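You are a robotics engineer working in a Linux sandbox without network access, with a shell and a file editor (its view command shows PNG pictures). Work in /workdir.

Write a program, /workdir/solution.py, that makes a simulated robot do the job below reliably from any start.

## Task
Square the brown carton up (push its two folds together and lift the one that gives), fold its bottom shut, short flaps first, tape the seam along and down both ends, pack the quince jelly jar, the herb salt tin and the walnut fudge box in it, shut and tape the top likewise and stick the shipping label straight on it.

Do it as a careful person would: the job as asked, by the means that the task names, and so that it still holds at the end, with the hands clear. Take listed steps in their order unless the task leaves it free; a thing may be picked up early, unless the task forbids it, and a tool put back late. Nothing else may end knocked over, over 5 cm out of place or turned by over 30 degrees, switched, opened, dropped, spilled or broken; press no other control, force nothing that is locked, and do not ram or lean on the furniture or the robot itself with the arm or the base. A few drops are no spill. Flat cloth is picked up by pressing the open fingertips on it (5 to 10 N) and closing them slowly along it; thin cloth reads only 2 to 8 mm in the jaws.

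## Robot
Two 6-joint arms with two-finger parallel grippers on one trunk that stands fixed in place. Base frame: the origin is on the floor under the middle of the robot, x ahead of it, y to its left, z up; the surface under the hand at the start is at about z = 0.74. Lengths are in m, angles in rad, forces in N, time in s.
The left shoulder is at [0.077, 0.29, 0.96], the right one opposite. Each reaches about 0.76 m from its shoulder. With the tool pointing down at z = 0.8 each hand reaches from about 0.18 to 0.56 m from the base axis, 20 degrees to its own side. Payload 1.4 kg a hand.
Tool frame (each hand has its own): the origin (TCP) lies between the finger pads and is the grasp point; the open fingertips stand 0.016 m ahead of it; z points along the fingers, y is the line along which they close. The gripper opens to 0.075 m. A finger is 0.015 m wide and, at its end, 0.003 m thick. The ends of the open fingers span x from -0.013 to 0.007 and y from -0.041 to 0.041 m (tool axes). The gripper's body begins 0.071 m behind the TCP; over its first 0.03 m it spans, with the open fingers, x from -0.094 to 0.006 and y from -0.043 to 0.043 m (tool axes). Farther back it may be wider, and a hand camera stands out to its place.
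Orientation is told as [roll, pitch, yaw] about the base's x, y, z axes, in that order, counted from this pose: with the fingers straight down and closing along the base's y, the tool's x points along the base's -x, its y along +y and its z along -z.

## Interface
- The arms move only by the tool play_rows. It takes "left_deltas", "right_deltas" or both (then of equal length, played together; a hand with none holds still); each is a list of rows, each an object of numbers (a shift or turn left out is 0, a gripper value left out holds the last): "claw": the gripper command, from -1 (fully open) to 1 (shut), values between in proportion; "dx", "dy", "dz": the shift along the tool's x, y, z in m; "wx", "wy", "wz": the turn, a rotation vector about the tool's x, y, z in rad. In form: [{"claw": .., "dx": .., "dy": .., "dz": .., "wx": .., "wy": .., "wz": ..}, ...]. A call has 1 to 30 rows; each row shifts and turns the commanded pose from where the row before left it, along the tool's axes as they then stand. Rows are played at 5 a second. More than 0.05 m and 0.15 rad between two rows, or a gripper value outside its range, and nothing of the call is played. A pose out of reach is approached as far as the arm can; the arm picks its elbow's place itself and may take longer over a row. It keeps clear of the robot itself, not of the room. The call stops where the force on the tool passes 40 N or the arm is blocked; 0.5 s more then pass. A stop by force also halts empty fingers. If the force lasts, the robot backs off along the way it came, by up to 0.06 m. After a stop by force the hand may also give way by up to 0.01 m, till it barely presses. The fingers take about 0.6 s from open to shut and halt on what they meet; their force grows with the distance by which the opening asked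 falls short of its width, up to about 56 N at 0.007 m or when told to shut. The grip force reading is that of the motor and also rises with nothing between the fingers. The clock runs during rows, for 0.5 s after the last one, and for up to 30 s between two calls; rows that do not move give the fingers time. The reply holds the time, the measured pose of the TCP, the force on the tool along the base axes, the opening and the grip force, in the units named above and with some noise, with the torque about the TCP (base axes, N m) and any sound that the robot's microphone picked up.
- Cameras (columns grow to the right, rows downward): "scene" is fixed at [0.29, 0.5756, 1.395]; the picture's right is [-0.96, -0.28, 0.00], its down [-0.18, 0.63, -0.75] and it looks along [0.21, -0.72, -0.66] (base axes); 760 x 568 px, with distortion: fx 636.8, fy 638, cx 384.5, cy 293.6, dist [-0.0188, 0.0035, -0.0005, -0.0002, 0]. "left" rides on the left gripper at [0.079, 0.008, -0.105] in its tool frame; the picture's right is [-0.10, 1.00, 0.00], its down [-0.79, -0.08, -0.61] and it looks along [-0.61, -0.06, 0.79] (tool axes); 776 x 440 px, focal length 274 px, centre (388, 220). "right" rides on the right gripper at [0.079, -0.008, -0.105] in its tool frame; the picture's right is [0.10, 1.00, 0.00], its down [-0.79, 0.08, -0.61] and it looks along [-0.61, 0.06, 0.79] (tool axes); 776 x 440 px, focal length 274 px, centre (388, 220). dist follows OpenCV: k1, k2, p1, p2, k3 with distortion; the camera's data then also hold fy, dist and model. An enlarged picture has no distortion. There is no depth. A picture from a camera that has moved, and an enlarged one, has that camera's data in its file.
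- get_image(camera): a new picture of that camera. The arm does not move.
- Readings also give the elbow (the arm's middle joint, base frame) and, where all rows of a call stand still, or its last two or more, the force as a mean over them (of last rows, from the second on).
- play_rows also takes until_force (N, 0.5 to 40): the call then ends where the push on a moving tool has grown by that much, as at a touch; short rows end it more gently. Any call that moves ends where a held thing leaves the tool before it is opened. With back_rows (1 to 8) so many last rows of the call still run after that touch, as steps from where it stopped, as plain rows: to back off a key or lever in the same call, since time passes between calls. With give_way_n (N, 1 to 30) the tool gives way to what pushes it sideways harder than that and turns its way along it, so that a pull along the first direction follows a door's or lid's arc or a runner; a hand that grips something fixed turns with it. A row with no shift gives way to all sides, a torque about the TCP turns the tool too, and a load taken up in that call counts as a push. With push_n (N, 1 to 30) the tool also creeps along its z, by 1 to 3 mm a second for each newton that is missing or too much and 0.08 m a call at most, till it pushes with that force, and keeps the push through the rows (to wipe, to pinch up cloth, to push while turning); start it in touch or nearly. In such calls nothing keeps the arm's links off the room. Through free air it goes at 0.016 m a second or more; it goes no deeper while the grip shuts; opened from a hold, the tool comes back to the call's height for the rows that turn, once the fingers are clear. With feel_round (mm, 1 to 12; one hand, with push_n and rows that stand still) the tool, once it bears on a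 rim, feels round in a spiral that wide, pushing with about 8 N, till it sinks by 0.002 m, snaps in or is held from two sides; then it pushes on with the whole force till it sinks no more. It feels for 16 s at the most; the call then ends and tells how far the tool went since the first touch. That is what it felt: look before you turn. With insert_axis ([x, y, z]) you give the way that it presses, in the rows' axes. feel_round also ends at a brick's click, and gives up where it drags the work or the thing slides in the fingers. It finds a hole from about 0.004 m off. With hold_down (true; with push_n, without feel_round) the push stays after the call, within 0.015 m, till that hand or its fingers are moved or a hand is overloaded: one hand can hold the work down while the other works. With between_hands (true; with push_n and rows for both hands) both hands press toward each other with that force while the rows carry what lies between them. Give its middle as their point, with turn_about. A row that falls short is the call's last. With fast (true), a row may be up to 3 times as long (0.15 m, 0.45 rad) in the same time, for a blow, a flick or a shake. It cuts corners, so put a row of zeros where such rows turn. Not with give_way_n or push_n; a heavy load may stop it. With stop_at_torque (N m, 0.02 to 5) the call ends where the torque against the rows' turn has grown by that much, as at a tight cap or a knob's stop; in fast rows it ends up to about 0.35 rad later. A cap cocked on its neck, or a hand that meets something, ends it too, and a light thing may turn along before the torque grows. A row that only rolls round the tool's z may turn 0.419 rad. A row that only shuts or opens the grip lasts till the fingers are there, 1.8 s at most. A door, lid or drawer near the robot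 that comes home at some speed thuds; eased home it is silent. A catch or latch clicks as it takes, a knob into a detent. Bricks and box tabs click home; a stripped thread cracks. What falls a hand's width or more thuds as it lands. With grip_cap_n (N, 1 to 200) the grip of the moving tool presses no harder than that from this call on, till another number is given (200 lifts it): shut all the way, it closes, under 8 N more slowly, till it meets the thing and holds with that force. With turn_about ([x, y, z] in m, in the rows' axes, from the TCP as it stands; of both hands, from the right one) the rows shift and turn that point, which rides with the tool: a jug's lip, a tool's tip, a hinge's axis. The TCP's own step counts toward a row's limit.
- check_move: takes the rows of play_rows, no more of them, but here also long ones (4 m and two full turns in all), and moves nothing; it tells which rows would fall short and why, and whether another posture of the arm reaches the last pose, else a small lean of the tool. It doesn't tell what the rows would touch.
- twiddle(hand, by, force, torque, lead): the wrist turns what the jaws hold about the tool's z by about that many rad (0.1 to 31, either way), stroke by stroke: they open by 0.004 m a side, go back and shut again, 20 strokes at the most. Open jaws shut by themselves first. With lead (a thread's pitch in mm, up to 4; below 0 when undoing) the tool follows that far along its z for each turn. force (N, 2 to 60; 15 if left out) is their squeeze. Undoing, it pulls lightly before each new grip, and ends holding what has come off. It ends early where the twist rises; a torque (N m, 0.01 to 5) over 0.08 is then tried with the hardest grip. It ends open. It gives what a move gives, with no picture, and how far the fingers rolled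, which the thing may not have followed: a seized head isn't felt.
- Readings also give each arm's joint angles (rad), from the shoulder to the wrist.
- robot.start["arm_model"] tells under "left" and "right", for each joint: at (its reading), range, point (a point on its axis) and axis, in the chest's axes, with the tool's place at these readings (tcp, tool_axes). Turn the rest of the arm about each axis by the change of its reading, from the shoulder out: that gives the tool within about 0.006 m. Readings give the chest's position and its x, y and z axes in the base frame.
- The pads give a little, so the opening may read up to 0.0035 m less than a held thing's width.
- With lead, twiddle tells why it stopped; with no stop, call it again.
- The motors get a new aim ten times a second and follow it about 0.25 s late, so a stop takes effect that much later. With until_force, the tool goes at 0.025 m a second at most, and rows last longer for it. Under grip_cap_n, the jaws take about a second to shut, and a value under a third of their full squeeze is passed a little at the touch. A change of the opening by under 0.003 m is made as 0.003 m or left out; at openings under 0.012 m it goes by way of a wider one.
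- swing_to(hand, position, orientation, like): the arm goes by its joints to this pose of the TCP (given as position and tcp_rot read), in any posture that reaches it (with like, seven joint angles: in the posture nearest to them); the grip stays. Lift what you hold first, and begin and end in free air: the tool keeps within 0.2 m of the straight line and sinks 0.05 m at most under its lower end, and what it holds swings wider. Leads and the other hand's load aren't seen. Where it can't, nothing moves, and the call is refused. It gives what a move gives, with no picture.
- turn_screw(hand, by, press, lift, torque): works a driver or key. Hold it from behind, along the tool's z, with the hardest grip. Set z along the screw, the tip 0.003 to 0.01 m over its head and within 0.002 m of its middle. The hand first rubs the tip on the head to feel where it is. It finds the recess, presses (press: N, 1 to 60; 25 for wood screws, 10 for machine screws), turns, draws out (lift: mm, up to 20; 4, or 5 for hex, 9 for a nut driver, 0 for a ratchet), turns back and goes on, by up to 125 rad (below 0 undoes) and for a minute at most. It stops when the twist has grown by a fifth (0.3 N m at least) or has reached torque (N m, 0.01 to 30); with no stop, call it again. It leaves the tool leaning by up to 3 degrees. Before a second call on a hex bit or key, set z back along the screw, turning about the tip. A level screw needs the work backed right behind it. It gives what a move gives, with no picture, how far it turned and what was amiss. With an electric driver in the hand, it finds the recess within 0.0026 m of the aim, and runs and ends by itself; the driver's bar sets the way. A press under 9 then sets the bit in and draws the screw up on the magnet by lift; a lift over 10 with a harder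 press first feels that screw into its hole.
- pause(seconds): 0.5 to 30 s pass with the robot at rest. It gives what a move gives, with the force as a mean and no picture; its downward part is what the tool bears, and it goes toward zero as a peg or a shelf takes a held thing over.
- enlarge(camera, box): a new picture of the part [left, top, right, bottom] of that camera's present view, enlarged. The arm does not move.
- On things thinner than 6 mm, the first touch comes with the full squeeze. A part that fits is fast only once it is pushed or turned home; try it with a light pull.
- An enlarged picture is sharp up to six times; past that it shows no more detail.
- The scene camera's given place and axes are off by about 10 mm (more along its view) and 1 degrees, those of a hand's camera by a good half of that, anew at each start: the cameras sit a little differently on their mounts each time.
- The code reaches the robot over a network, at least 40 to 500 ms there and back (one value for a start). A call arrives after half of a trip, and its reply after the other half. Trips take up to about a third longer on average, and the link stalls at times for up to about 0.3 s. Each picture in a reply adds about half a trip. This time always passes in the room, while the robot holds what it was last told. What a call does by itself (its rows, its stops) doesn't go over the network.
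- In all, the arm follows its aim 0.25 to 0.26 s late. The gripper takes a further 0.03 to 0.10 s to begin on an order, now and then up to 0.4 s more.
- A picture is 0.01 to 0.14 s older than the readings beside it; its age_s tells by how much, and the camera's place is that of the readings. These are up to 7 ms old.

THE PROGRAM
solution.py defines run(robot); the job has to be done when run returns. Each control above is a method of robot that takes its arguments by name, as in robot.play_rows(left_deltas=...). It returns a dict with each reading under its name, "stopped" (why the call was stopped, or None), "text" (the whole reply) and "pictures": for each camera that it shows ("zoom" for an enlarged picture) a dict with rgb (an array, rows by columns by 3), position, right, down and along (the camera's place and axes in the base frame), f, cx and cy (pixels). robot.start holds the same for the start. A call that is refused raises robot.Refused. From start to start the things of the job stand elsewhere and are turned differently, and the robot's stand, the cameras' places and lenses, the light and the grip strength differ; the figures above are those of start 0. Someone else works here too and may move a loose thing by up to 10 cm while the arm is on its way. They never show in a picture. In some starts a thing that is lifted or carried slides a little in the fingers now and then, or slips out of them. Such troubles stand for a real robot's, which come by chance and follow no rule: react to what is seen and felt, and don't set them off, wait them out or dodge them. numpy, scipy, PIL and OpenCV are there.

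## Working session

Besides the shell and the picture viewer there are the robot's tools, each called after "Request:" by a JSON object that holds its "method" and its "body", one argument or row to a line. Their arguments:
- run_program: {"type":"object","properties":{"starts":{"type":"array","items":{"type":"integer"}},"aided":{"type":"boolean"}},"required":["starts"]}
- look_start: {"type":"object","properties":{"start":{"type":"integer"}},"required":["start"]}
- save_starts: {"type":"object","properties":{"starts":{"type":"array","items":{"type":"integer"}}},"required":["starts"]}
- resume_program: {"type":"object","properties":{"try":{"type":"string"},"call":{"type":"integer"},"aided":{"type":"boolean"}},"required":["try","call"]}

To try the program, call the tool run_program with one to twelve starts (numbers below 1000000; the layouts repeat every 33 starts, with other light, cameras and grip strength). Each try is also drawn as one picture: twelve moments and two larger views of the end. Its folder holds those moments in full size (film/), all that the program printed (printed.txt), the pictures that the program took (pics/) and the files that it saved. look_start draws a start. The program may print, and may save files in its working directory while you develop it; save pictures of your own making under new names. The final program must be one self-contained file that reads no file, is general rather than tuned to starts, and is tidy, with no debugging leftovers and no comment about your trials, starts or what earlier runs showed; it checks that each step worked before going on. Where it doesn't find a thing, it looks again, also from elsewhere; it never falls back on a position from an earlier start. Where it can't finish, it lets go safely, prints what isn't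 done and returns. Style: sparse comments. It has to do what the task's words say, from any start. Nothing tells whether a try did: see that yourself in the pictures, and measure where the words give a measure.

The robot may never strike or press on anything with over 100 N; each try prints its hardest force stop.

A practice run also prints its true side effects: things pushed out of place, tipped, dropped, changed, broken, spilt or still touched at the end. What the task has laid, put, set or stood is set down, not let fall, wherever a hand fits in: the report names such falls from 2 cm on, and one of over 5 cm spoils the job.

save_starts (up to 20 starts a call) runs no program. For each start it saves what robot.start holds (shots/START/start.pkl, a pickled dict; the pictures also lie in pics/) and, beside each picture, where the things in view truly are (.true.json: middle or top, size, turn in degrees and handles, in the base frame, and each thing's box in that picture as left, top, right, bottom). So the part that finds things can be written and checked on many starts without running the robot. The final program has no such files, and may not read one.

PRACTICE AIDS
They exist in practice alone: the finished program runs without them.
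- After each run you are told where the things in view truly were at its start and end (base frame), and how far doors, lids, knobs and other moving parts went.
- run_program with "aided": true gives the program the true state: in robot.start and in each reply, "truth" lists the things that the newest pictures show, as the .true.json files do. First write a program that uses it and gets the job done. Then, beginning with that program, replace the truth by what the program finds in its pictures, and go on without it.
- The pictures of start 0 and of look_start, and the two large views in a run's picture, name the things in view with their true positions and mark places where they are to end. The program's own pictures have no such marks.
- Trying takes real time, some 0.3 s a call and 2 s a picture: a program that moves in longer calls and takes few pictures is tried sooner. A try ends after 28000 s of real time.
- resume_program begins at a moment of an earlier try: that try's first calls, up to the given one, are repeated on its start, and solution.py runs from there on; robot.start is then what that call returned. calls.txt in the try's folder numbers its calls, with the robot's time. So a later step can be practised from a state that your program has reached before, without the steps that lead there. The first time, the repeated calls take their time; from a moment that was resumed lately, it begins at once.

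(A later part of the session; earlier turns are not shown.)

```bash
cd /workdir && wc -l src/*.py dev/lab.py && cat src/a_geom.py src/b_arm.py src/c_rig.py
```

```text
   158 src/a_geom.py
   256 src/b_arm.py
   249 src/c_rig.py
   100 src/d_things.py
   175 src/e_camera.py
   150 src/f_survey.py
   143 src/g_seeing.py
   352 src/h_carton.py
   135 src/i_shut.py
   133 src/j_pack.py
   160 src/k_tape.py
   105 src/l_label.py
   244 src/m_job.py
   185 dev/lab.py
  2545 total
"""Squares up a carton, tapes its bottom, packs it, tapes its top and labels it."""
from contextlib import suppress

import cv2
import numpy as np
from scipy.ndimage import map_coordinates
from scipy.spatial.transform import Rotation

HANDS = ('left', 'right')
SIDE = {'left': -1.0, 'right': 1.0}
TABLE = 0.74
EX, EY, EZ = np.eye(3)
rad = np.radians


class Failed(Exception):
    """A step could not be done."""


def need(ok, what):
    if not ok:
        raise Failed(what)


# ---------------------------------------------------------------- geometry

def spin(axis, angle):
    c, s = np.cos(angle), np.sin(angle)
    R = np.zeros(np.shape(angle) + (3, 3))
    i, j = (axis + 1) % 3, (axis + 2) % 3
    R[..., axis, axis] = 1
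    R[..., i, i] = R[..., j, j] = c
    R[..., i, j], R[..., j, i] = -s, s
    return R


def rx(angle):
    return spin(0, angle)


def ry(angle):
    return spin(1, angle)


def rz(angle):
    return spin(2, angle)


def rotv(v):
    return Rotation.from_rotvec(v).as_matrix()


def logr(R):
    return Rotation.from_matrix(R).as_rotvec()


def unit(v):
    v = np.asarray(v, float)
    return v / np.maximum(np.linalg.norm(v, axis=-1, keepdims=True), 1e-12)


def wrap(angle, period=2 * np.pi):
    return (angle + period / 2) % period - period / 2


def pose(R, p=(0, 0, 0)):
    T = np.zeros(np.broadcast_shapes(np.shape(R)[:-2], np.shape(p)[:-1]) + (4, 4))
    T[..., :3, :3], T[..., :3, 3], T[..., 3, 3] = R, p, 1
    return T


def shift(p):
    return pose(np.eye(3), p)


def planar(x, y, yaw, z=TABLE):
    return pose(rz(yaw), [x, y, z])


def inv(T):
    R = np.swapaxes(T[..., :3, :3], -1, -2)
    return pose(R, -(R @ T[..., :3, 3:])[..., 0])


def apply(T, P):
    P = np.asarray(P, float)
    if P.ndim == 1:
        return T[..., :3, :3] @ P + T[..., :3, 3]
    return P @ np.swapaxes(T[..., :3, :3], -1, -2) + T[..., None, :3, 3]


def axes(z, x):
    """Rotation with the given z axis and its x axis as near to x as can be."""
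    z = unit(z)
    x = unit(x - z * np.dot(x, z))
    return np.c_[x, np.cross(z, x), z]


def between(A, B, t):
    return pose(A[:3, :3] @ rotv(logr(A[:3, :3].T @ B[:3, :3]) * t), A[:3, 3] + (B[:3, 3] - A[:3, 3]) * t)


def gap(A, B):
    return np.linalg.norm(A[:3, 3] - B[:3, 3]), np.linalg.norm(logr(A[:3, :3].T @ B[:3, :3]))


def nudge(T, v):
    return T @ pose(rotv(v[3:]), v[:3])


def heading(v):
    return np.arctan2(v[1], v[0])


def grid(*values):
    """All combinations of the values, as one array for each."""
    return [v.ravel() for v in np.meshgrid(*values, indexing='ij')]


def raised(T, by):
    return shift(EZ * by) @ T


def box(T, lo, hi):
    lo, hi = np.array(lo, float), np.array(hi, float)
    return inv(T @ shift((lo + hi) / 2)), np.abs(hi - lo) / 2, 0.0


def cylinder(T, radius, z0, z1):
    return inv(T @ shift(EZ * (z0 + z1) / 2)), EZ * abs(z1 - z0) / 2, radius


def rod(a, b, radius):
    d = np.subtract(b, a)
    return cylinder(pose(axes(d, [.3, .5, .7]), a), radius, -radius / 2, np.linalg.norm(d) + radius / 2)


def grown(solids, by):
    return {name: (frame, half + by, radius) for name, (frame, half, radius) in solids.items()}


def distance(solid, P):
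    frame, half, radius = solid
    d = np.maximum(np.abs(P @ frame[:3, :3].T + frame[:3, 3]) - half, 0)
    flat = np.maximum(np.sqrt(d[..., 0] ** 2 + d[..., 1] ** 2) - radius, 0)
    return np.sqrt(flat ** 2 + d[..., 2] ** 2)


def shell(lo, hi, step):
    grid = [np.linspace(a, b, max(2, round((b - a) / step) + 1)) for a, b in zip(lo, hi)]
    P = np.stack(np.meshgrid(*grid, indexing='ij'), -1).reshape(-1, 3)
    return P[(np.isclose(P, lo) | np.isclose(P, hi)).any(1)]


def rings(centre, radius, heights, count=12):
    a = np.linspace(0, 2 * np.pi, count, endpoint=False)
    return np.vstack([np.c_[centre[0] + radius * np.cos(a), centre[1] + radius * np.sin(a), np.full(count, z)]
                      for z in heights])
# ---------------------------------------------------------------- the arms

LOW = np.array([-2.583, -1.536, 0.035, -1.536, 0.035, -2.059])
HIGH = np.array([3.019, 2.059, 3.054, 1.536, 3.107, 2.059])
STIFFNESS = np.array([80, 80, 80, 10, 10, 10.0])
UPPER, FORE, BEND, WRIST = 0.264, 0.2523, 0.2402, 0.0737
FLANGE = np.array([0.0442, 0.0, 0.1665])
DOWN = np.diag([-1.0, 1.0, -1.0])
TIP = np.array([0.003, 0.0, 0.016])
OPEN = 0.075


def base_of(hand):
    return np.array([0.06, -0.3 * SIDE[hand], 0.96])


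def chain(hand, q):
    """Tool pose, points along the arm from the shoulder to the wrist's motor, and the elbow's two sides."""
    s = SIDE[hand]
    q = np.moveaxis(q, -1, 0)
    H = rz(s * q[0])
    shoulder = base_of(hand) + H[..., 0] * 0.02
    elbow = shoulder + (H @ ry(q[1]))[..., 2] * UPPER
    wrist = elbow + (H @ ry(q[1] + q[2] - BEND))[..., 2] * FORE
    F = H @ ry(q[1] + q[2] + q[3])
    end = wrist + F[..., 2] * WRIST
    R = F @ rx(s * (q[4] - np.pi / 2)) @ rz(s * q[5])
    forearm = elbow - (H @ ry(q[1] + q[2]))[..., 0] * FORE * np.sin(BEND)
    joints = (shoulder, elbow, forearm, wrist, end, end - F[..., 0] * 0.058)
    return pose(R, end + R @ FLANGE), joints, (elbow - H[..., 1] * 0.028, elbow + H[..., 1] * 0.028)


def fk(hand, q):
    return chain(hand, q)[0]


def ik(hand, T):
    """Joint angles, and how far they stay from their limits."""
    s, R = SIDE[hand], T[..., :3, :3]
    d = T[..., :3, 3] - R @ FLANGE - base_of(hand)
    swing = np.arctan2(d[..., 1], d[..., 0])
    Q = rz(-swing) @ R
    yaw = np.arcsin(np.clip(-Q[..., 1, 2], -1, 1))
    pitch = wrap(np.arctan2(Q[..., 0, 2], Q[..., 2, 2]) - 2.3) + 2.3
    M = rx(-yaw) @ ry(-pitch) @ Q
    r = np.hypot(d[..., 0], d[..., 1]) - 0.02 - WRIST * np.sin(pitch)
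    z = d[..., 2] - WRIST * np.cos(pitch)
    span = np.hypot(r, z)
    bend = np.arccos(np.clip((span ** 2 - UPPER ** 2 - FORE ** 2) / (2 * UPPER * FORE), -1, 1))
    lean = np.arctan2(r, z) - np.arctan2(FORE * np.sin(bend), UPPER + FORE * np.cos(bend))
    q = np.stack([s * swing, lean, bend + BEND, pitch - lean - bend - BEND, s * yaw + np.pi / 2,
                  s * np.arctan2(M[..., 1, 0], M[..., 0, 0])], -1)
    return q, np.minimum(np.minimum(q - LOW, HIGH - q).min(-1), (UPPER + FORE - span) * 10)


def within_reach(hand, T, margin=0.12):
    """The pose, with the tool tipped away from the shoulder as far as the wrist needs it."""
    across = unit(np.cross(T[:3, 3] - base_of(hand), EZ))
    tipped = pose(rotv(rad(np.arange(0, 60, 2.0))[:, None] * across) @ T[:3, :3], T[:3, 3])
    return tipped[np.argmax(np.minimum(ik(hand, tipped)[1], margin))]


def levers(hand, q, point):
    """How a point of the tool moves with each joint."""
    P = apply(fk(hand, q[..., None, :] + np.r_[np.zeros((1, 6)), np.eye(6)] * 1e-6), point)
    return (P[..., 1:, :] - P[..., :1, :]) / 1e-6


def leaning(hand, q, push, point=TIP):
    """The angles that have to be asked of the soft joints for a push at q."""
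    return q + levers(hand, q, point) @ push / STIFFNESS


# Sections of a finger: z, least x and thickness.
SECTIONS = np.array([[.016, -.002, .003], [0, -.018, .005], [-.02, -.038, .012], [-.037, -.057, .02],
                     [-.052, -.093, .025], [-.066, -.093, .025]])


def finger_points():
    points = []
    for z in (.016, .008, 0, -.008, -.016, -.025, -.034, -.043, -.052, -.064):
        x, thick = (np.interp(-z, -SECTIONS[:, 0], SECTIONS[:, k]) for k in (1, 2))
        points += [[u, y, z] for u in np.linspace(x, .007, 2 + int((.007 - x) / .016)) for y in (0, thick)]
    return np.array(points)


FINGER = finger_points()
PALM = np.vstack([shell([-.095, -.042, -.086], [.007, .042, -.062], .018),
                  rings([-.044, 0], .029, np.arange(-.1, -.2, -.02), 10),
                  shell([.077, -.019, -.132], [.099, .019, -.11], .02),
                  [[x, 0, -.122] for x in np.arange(-.01, .08, .015)]])
FIXTURES = {'table': box(np.eye(4), [.2, -1, .6], [1.2, 1, TABLE]),
            'slab': box(np.eye(4), [-.3, -.39, .8], [.163, .39, .896]),
            **{hand + ' base': cylinder(shift(base_of(hand)), .065, -.07, .05) for hand in HANDS}}

TRUNK = {name: solid for name, solid in FIXTURES.items() if name != 'table'}
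REST = {hand: fk(hand, np.array([0, -.1, 1.7, 1.1, 1.57, 0])) for hand in HANDS}


def hand_points(width):
    finger = FINGER + EY * width / 2
    return np.vstack([finger, finger * [1, -1, 1], PALM])


def arm_solids(hand, T, width, cuts=(.016, 0, -.02, -.052)):
    _, joints, elbow = chain(hand, ik(hand, T)[0])
    solids = [*(rod(a, b, .042) for a, b in [*zip(joints, joints[1:]), elbow]),
              box(T, [-.095, -.042, -.086], [.007, .042, cuts[-1]]), box(T, [-.015, -.019, -.132], [.099, .019, -.11]),
              cylinder(T @ shift([-.044, 0, 0]), .03, -.2, -.08)]
    for z0, z1 in zip(cuts, cuts[1:]):
        x, thick = (np.interp(-max(z1, z0 - 0.017), -SECTIONS[:, 0], SECTIONS[:, k]) for k in (1, 2))
        solids += [box(T, [x, s * width / 2, z0], [.007, s * (width / 2 + thick), z1]) for s in (-1, 1)]
    return {f'{hand} arm {k}': solid for k, solid in enumerate(solids)}


def clearance(hand, q, points, solids, grace=0.0, most=0.03):
    """Least distance of the arm and of the tool's points from the solids, for each row of q."""
    T, joints, elbow = chain(hand, q)
    spans = (np.linspace(.55, 1, 4), [1], np.linspace(.16, 1, 6), [.5, 1], [1])
    links = np.stack([*elbow, *(a + (b - a) * t for a, b, span in zip(joints, joints[1:], spans) for t in span)], 1)
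    P = apply(T, points)
    middle = points.mean(0)
    radius = np.linalg.norm(points - middle, axis=1).max()
    middle = apply(T, middle)
    least = np.full(len(q), most)
    for name, solid in solids.items():
        if name != hand + ' base':
            least = np.minimum(least, distance(solid, links).min(1) - .042)
        near = np.flatnonzero(distance(solid, middle) < radius + least)
        if len(near):
            least[near] = np.minimum(least[near], (distance(solid, P[near]) + grace).min(1))
    return least


def orientations(count=6000):
    """Rotations spread evenly (a super-Fibonacci spiral)."""
    k = np.arange(count) + 0.5
    r, s = np.sqrt(k / count), np.sqrt(1 - k / count)
    a, b = 2 * np.pi * k / np.sqrt(2), 2 * np.pi * k / 1.533751168755204
    return Rotation.from_quat(np.c_[r * np.sin(a), r * np.cos(a), s * np.sin(b), s * np.cos(b)]).as_matrix()


ORIENTATIONS = orientations()
WOBBLES = rotv(np.random.default_rng(0).normal(size=(60, 3)))


def best_of(hand, options, stages, points, grace=0.0, cost=0.0, room=0.02):
    """Rates ways to hold the tool. stages: (frame, solids[, push]); the tool stands at frame @ option in each."""
    q, margin = ik(hand, np.array([stage[0] for stage in stages])[:, None] @ options)
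    for k, stage in enumerate(stages):
        if len(stage) > 2:
            q[k] = leaning(hand, q[k], stage[2])
            margin[k] = np.minimum(margin[k], ik(hand, fk(hand, q[k]))[1] + 0.15)
    reach = np.minimum(margin.min(0) / 0.3, 1)
    reach[np.abs(np.diff(q, axis=0)).max((0, 2), initial=0) > 2.5] = -1
    cost = np.broadcast_to(cost, reach.shape)
    order = np.argsort(cost - reach)
    best = (-np.inf, 0, -9.0)
    for part in np.array_split(order, 1 + len(order) // 24):
        merit = reach[part].copy()
        for k, (_, solids, *_) in enumerate(stages):
            alive = np.flatnonzero((merit - cost[part] > best[0]) & (merit > 0))
            if len(alive):
                free = clearance(hand, q[k, part[alive]], points, solids, grace, room)
                merit[alive] = np.minimum(merit[alive], free / room)
        k = np.argmax(merit - cost[part])
        if merit[k] - cost[part[k]] > best[0]:
            best = (merit[k] - cost[part[k]], part[k], merit[k])
    return best[1], best[2]


def select(hand, what, options, stages, points, cost=0.0, room=0.012):
    k, merit = best_of(hand, options, stages, points, 0.0, cost, room)
    need(merit > 0.1, f'the {hand} hand finds no way to {what}')
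    return k


def choose(hand, stages, cost, point=TIP, width=0.0, options=ORIENTATIONS):
    """Best way to touch the origins of the stages' frames with a point of the tool, and its merit (1 at best)."""
    points = hand_points(width)
    grace = np.maximum(0, 0.02 - 0.4 * np.linalg.norm(points - point, axis=1))
    for spread in (0.1, 0.04, None):
        costs = cost(options)
        options, costs = options[costs < 1], costs[costs < 1]
        holds = pose(options, -options @ point)
        k, merit = best_of(hand, holds, stages, points, grace, costs)
        if spread:
            options = options[k] @ rotv(np.r_[np.zeros((1, 3)), logr(WOBBLES) * spread])
    return holds[k], merit


def variants(R, *turns, weight=0.3):
    """R turned about each of the given axes by up to so many degrees either way, and a cost for each."""
    options = np.reshape(R, (-1, 3, 3))
    cost = np.zeros(len(options))
    for axis, most in turns:
        angles = rad(np.linspace(-most, most, 1 + 2 * min(7, round(most / 6))))
        options = (rotv(angles[:, None] * unit(axis))[:, None] @ options).reshape(-1, 3, 3)
        cost = np.hypot(weight * angles[:, None] * (45 / most) ** 0.5, cost).ravel()
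    return options, cost


def route(hand, start, goal, points, solids, room=0.022):
    """Joint angles that lead from start to goal clear of the solids, or None."""
    ends = np.array([start, goal])
    tight = np.minimum(room, clearance(hand, ends, points, solids) - 0.002)

    def free(a, b):
        q = a + (b - a) * np.linspace(0, 1, 2 + int(np.abs((b - a) * [2, 2, 2, 1, 1, .5]).max() / .05))[1:, None]
        away = np.abs(q[:, None] - ends).max(-1)
        wanted = np.minimum(room, (tight + 0.04 * np.maximum(away - 0.1, 0)).min(1))
        return (clearance(hand, q, points, solids) >= wanted).all() and fk(hand, q)[:, 0, 3].min() > 0.17

    if free(start, goal):
        return [start, goal]
    random = np.random.default_rng(1)
    trees = [[start], [goal]]
    parents = [[None], [None]]

    def grow(side, target, steps):
        k = int(np.argmin(np.linalg.norm(np.array(trees[side]) - target, axis=1)))
        for _ in range(steps):
            d = target - trees[side][k]
            step = trees[side][k] + d * min(1, 0.3 / max(np.linalg.norm(d), 1e-9))
            if not free(trees[side][k], step):
                break
            trees[side].append(step)
            parents[side].append(k)
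            k = len(trees[side]) - 1
            if np.allclose(step, target):
                return k, True
        return k, False

    for turn in range(1500):
        side = turn % 2
        middle = start + (goal - start) * random.random() + [0, -.2, -.1, 0, 0, 0]
        target = np.clip(middle + random.normal(size=6) * min(.7, .25 + turn / 300), LOW + .12, HIGH - .12)
        target[2] = max(target[2], BEND + 0.35)
        k = grow(side, target, 2)[0]
        j, met = grow(1 - side, trees[side][k], 20)
        if met:
            halves = []
            for tree, parent, i in zip(trees, parents, (j, k) if side else (k, j)):
                halves.append([])
                while i is not None:
                    halves[-1].append(tree[i])
                    i = parent[i]
            path = halves[0][::-1] + halves[1][1:]
            for _ in range(2):
                short, i = [start], 0
                while i < len(path) - 1:
                    i = next((j for j in range(len(path) - 1, i + 1, -1) if free(path[i], path[j])), i + 1)
                    short.append(path[i])
                path = [a + (b - a) * t for a, b in zip(short, short[1:]) for t in (0, .3, .7)] + [goal]
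            return short
    return None
# ---------------------------------------------------------------- moving

FRICTION = np.array([.005, .019, .016, .012, .011, .009])
PLAY = np.array([.003, .0025, .0015, .0015, .002, .002])
FLEX, HAND_WEIGHT, HAND_CENTRE = 0.1, 12.0, np.array([-.035, 0, -.1])


def timed(poses, step, turn):
    """Poses along a path, one a row, with a gentle start and end."""
    ends = np.r_[0, np.cumsum([max(d / step, a / turn, 1e-6) for d, a in map(gap, poses, poses[1:])])]
    for n in range(1, 999):
        k = np.arange(n)
        speed = np.minimum(1, np.minimum((k + 1) / 2, (n - k) ** 1.5 / 8))
        if speed.sum() >= ends[-1] or (n >= 3 and ends[-1] < 0.3):
            break
    places = np.interp(np.cumsum(speed) / speed.sum() * ends[-1], ends, np.arange(len(ends)))
    pieces = np.minimum(places.astype(int), len(poses) - 2)
    return [between(poses[i], poses[i + 1], t - i) for i, t in zip(pieces, places)]


class Arm:
    """One arm: turns wanted true poses and pushes into rows, allowing for offsets, friction and give."""

    def __init__(self, hand, reading):
        self.hand, self.point = hand, TIP
        self.offsets, self.trunk, self.mount = np.zeros(6), np.eye(4), np.eye(4)
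        self.lag = np.zeros(6)
        self.note(reading)
        self.carry()
        self.jaws = self.width
        self.lens = inv(self.read) @ camera_pose(reading['pictures'][hand])
        self.sync()

    def note(self, reading):
        roll, pitch, yaw = reading[self.hand + '_tcp_rot']
        self.read = pose(rz(yaw) @ ry(pitch) @ rx(roll) @ DOWN, reading[self.hand + '_position'])
        self.width = reading[self.hand + '_width']

    def sync(self):
        self.trim, self.push = np.zeros(6), np.zeros(3)
        self.command, self.aim = self.read, self.now()

    def carry(self, points=(), weight=0.0, centre=TIP, held=None):
        """Notes a load: its shape and weight, and in held its name and the tool's pose on it."""
        self.load, self.weight, self.centre, self.held = np.reshape(points, (-1, 3)), weight, centre, held
        self.held_width = self.width

    def lost_load(self):
        return self.held is not None and self.width < self.held_width - 0.012

    def points(self):
        return np.vstack([hand_points(self.jaws), self.load])

    def give(self, q, push):
        """How far the motors yield to the push and the load."""
        return leaning(self.hand, q, push, self.point) + leaning(self.hand, q, EZ * self.weight, self.centre) - 2 * q

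    def slack(self, q, push):
        """How far the motors stand from the links."""
        own = leaning(self.hand, q, EZ * HAND_WEIGHT, HAND_CENTRE) - q
        return FLEX * (self.give(q, push) + own) + self.lag * PLAY - self.offsets

    def joints(self):
        q = ik(self.hand, self.read)[0]
        return q - self.slack(q, self.push)

    def now(self):
        return self.trunk @ fk(self.hand, self.joints())

    def angles(self, T):
        return ik(self.hand, inv(self.trunk) @ T)[0]

    def asked(self, T, push):
        """The angles to ask for, so that the tool stands at T and pushes so."""
        q = self.angles(T)
        return q + self.give(q, push) + self.slack(q, push)

    def row(self, T):
        step = self.angles(T) - self.angles(self.aim)
        self.aim = T
        self.lag = np.clip(self.lag + step / 0.002, -1, 1)
        self.trim = self.trim * np.exp(-np.abs(step) / 0.05)
        D = inv(self.command) @ fk(self.hand, self.asked(T, self.push) + self.lag * FRICTION + self.trim)
        v = np.r_[D[:3, 3], logr(D[:3, :3])]
        v /= max(1, np.linalg.norm(v[:3]) / 0.0499, np.linalg.norm(v[3:]) / 0.1499)
        self.command = nudge(self.command, v)
        return dict(zip(('dx', 'dy', 'dz', 'wx', 'wy', 'wz'), map(float, v)))


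class Rig:
    """Both arms, and the solids that they have to keep clear of."""

    def __init__(self, robot):
        self.robot = robot
        self.arms = {hand: Arm(hand, robot.start) for hand in HANDS}
        self.things, self.snaps = {}, 0
        self.scene, self.scene_fix = robot.start['pictures']['scene'], np.eye(4)

    def __getitem__(self, hand):
        return self.arms[hand]

    def call(self, name, **arguments):
        reply = getattr(self.robot, name)(**arguments)
        if 'left_position' in reply:
            for arm in self.arms.values():
                arm.note(reply)
        self.snaps += reply['text'].count('snap')
        return reply

    def solids(self, hand=None, without=(), **more):
        """All known solids; with a hand, those of the other arm too."""
        solids = dict(FIXTURES)
        for thing, parts in {**self.things, **more}.items():
            if thing not in without:
                solids.update({f'{thing} {name}': part for name, part in parts.items()})
        if hand:
            other = self[other_of(hand)]
            solids.update(arm_solids(other.hand, other.aim, other.jaws))
            if len(other.load):
                solids['load'] = box(other.aim, other.load.min(0), other.load.max(0))
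        return solids

    def view(self, camera, around=None, margin=0.002):
        """A new picture. That of the scene is enlarged to the part that holds the given points."""
        if camera == 'scene':
            size = np.array(self.scene['rgb'].shape[1::-1])
            middle, half = size / 2, size / 2
            if around is not None:
                Y = apply(inv(self.scene_fix @ camera_pose(self.scene)), around)
                pixels = Y[:, :2] / Y[:, 2:] * self.scene['f'] + [self.scene['cx'], self.scene['cy']]
                half = half * np.clip((np.ptp(pixels, axis=0) / size).max(), 0.25, 1)
                middle = np.clip((pixels.min(0) + pixels.max(0)) / 2, half, size - half)
            corners = [int(v) for v in np.r_[middle - half, middle + half]]
            data = self.call('enlarge', camera=camera, box=corners)['pictures']['zoom']
            T = self.scene_fix @ camera_pose(data)
        else:
            data, arm = self.call('get_image', camera=camera)['pictures'][camera], self[camera]
            arm.read = camera_pose(data) @ inv(arm.lens)
            T = arm.now() @ arm.mount @ arm.lens
        return View(camera, data, T, self.blockers(T[:3, 3], margin))

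    def blockers(self, eye, margin=0.002):
        """The solids of the robot that may stand in a camera's way."""
        solids = []
        for hand, arm in self.arms.items():
            solids += grown(arm_solids(hand, arm.now(), arm.width, np.linspace(.016, -.06, 12)), margin).values()
            if len(arm.load):
                solids.append(box(arm.now(), arm.load.min(0), arm.load.max(0)))
        return [solid for solid in solids if distance(solid, eye) > 0.012]

    def play(self, paths, jaws=None, pushes=None, late=False, **options):
        """Follows a pose a row with each hand, while its push goes over to the one given."""
        count = max(map(len, paths.values()))
        pushes = {hand: push if np.ndim(push) == 2 else np.linspace(self[hand].push, push, count + 1)[1:]
                  for hand, push in (pushes or {}).items()}
        for hand, path in paths.items():
            need(ik(hand, np.array(path))[1].min() > -0.02, f'the {hand} hand cannot reach')
        jaws = {hand: np.atleast_1d(widths) for hand, widths in (jaws or {}).items()}
        for hand, widths in jaws.items():
            self[hand].jaws = widths[-1]
        for first in range(0, count, 30):
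            rows = {hand + '_deltas': [] for hand in paths}
            for i in range(first, min(count, first + 30)):
                for hand, path in paths.items():
                    arm = self[hand]
                    if hand in pushes:
                        arm.push = pushes[hand][i]
                    row = arm.row(path[min(i, len(path) - 1)])
                    if hand in jaws and (not late or i >= len(path) - 4):
                        row['claw'] = float(np.clip(1 - 2 * jaws[hand][min(i, len(jaws[hand]) - 1)] / OPEN, -1, 1))
                    rows[hand + '_deltas'].append(row)
            reply = self.call('play_rows', **rows, **options)
            if reply['stopped'] or any('out of reach' in key for key in reply):
                for hand in HANDS if reply['stopped'] else paths:
                    self[hand].sync()
                need(not reply['stopped'], f"the arm was stopped ({reply['stopped']})")
                need(max(gap(self[hand].aim, path[-1])[0] for hand, path in paths.items()) < 0.02, 'a hand fell short')
                return
            need(not any(arm.lost_load() for arm in self.arms.values()), 'a thing slipped out of the fingers')

    def move(self, step=0.035, turn=0.11, jaws=None, pushes=None, **goals):
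        """Straight moves through the given pose or poses of each hand."""
        paths = {hand: timed([self[hand].aim, *np.reshape(goal, (-1, 4, 4))], step, turn)
                 for hand, goal in goals.items()}
        self.play(paths, jaws, pushes)

    def together(self, goals, step=0.015, turn=0.09, jaws=None, pushes=None):
        """Like move, with the fingertips of both hands passing their poses at the same times."""
        ways = {hand: [T @ shift(TIP) for T in (self[hand].aim, *np.reshape(goal, (-1, 4, 4)))]
                for hand, goal in goals.items()}
        lengths = np.max([[max(d / step, a / turn) for d, a in map(gap, way, way[1:])] for way in ways.values()], 0)
        ends = np.r_[0, np.cumsum(lengths + 1e-6)]
        clock = [T[0, 3] for T in timed([np.eye(4), shift(EX * ends[-1])], 1, 1)]
        places = np.minimum(np.interp(clock, ends, np.arange(len(ends))), len(lengths) - 1e-9)
        self.play({hand: [between(way[int(t)], way[int(t) + 1], t % 1) @ shift(-TIP) for t in places]
                   for hand, way in ways.items()}, jaws, pushes)

    def press(self, rows=4, **pushes):
        self.play({hand: [self[hand].aim] * rows for hand in pushes}, pushes=pushes)

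    def grip(self, hand, width, rows=1, **options):
        self.play({hand: [self[hand].aim] * rows}, {hand: width}, **options)

    def path_to(self, hand, goal, jaws, solids):
        arm = self[hand]
        q, margin = ik(hand, goal)
        need(margin > 0, f'the {hand} hand cannot reach')
        points = np.vstack([arm.points(), hand_points(jaws)[:2 * len(FINGER)]])
        corners = route(hand, ik(hand, arm.aim)[0], q, points, solids)
        need(corners, f'no free way for the {hand} hand')
        steps = [a + (b - a) * t for a, b in zip(corners, corners[1:]) for t in np.arange(12) / 12]
        return timed(list(fk(hand, np.array(steps + [q]))), 0.042, 0.13)

    def travel(self, jaws=None, without=(), **goals):
        """Takes the hands to their goals round all that is known, together where that is safe."""
        jaws = jaws or {}
        if len(goals) == 2:
            paths = {hand: self.path_to(hand, goal, jaws.get(hand, self[hand].jaws), self.solids(None, without))
                     for hand, goal in goals.items()}
            if self.apart(paths):
                self.play(paths, jaws, {hand: np.zeros(3) for hand in goals}, late=True)
                return
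        for hand, goal in goals.items():
            path = self.path_to(hand, goal, jaws.get(hand, self[hand].jaws), self.solids(hand, without))
            self.play({hand: path}, {hand: jaws[hand]} if hand in jaws else None, {hand: np.zeros(3)}, late=True)

    def apart(self, paths):
        for i in range(max(map(len, paths.values()))):
            left, right = (paths[hand][min(i, len(paths[hand]) - 1)] for hand in HANDS)
            solids = arm_solids('left', left, OPEN)
            if clearance('right', ik('right', right)[0][None], self['right'].points(), solids)[0] < 0.025:
                return False
        return True

    def settle(self, *hands, tries=2, within=0.002):
        """Takes out what friction has left of the way to the aim."""
        for _ in range(tries):
            off = [h for h in hands if (np.array(gap(self[h].now(), self[h].aim)) > [within, 0.015]).any()]
            for arm in map(self.arms.get, off):
                miss = arm.angles(arm.aim) - arm.joints()
                large = np.abs(miss) > 0.002
                arm.trim = np.where(large, np.where(np.sign(miss) * arm.lag > 0.9, arm.trim + miss, 0), arm.trim)
                arm.lag = np.where(large, np.sign(miss), arm.lag)
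            if off:
                self.play({hand: [self[hand].aim] * 2 for hand in off})


def other_of(hand):
    return 'left' if hand == 'right' else 'right'
```

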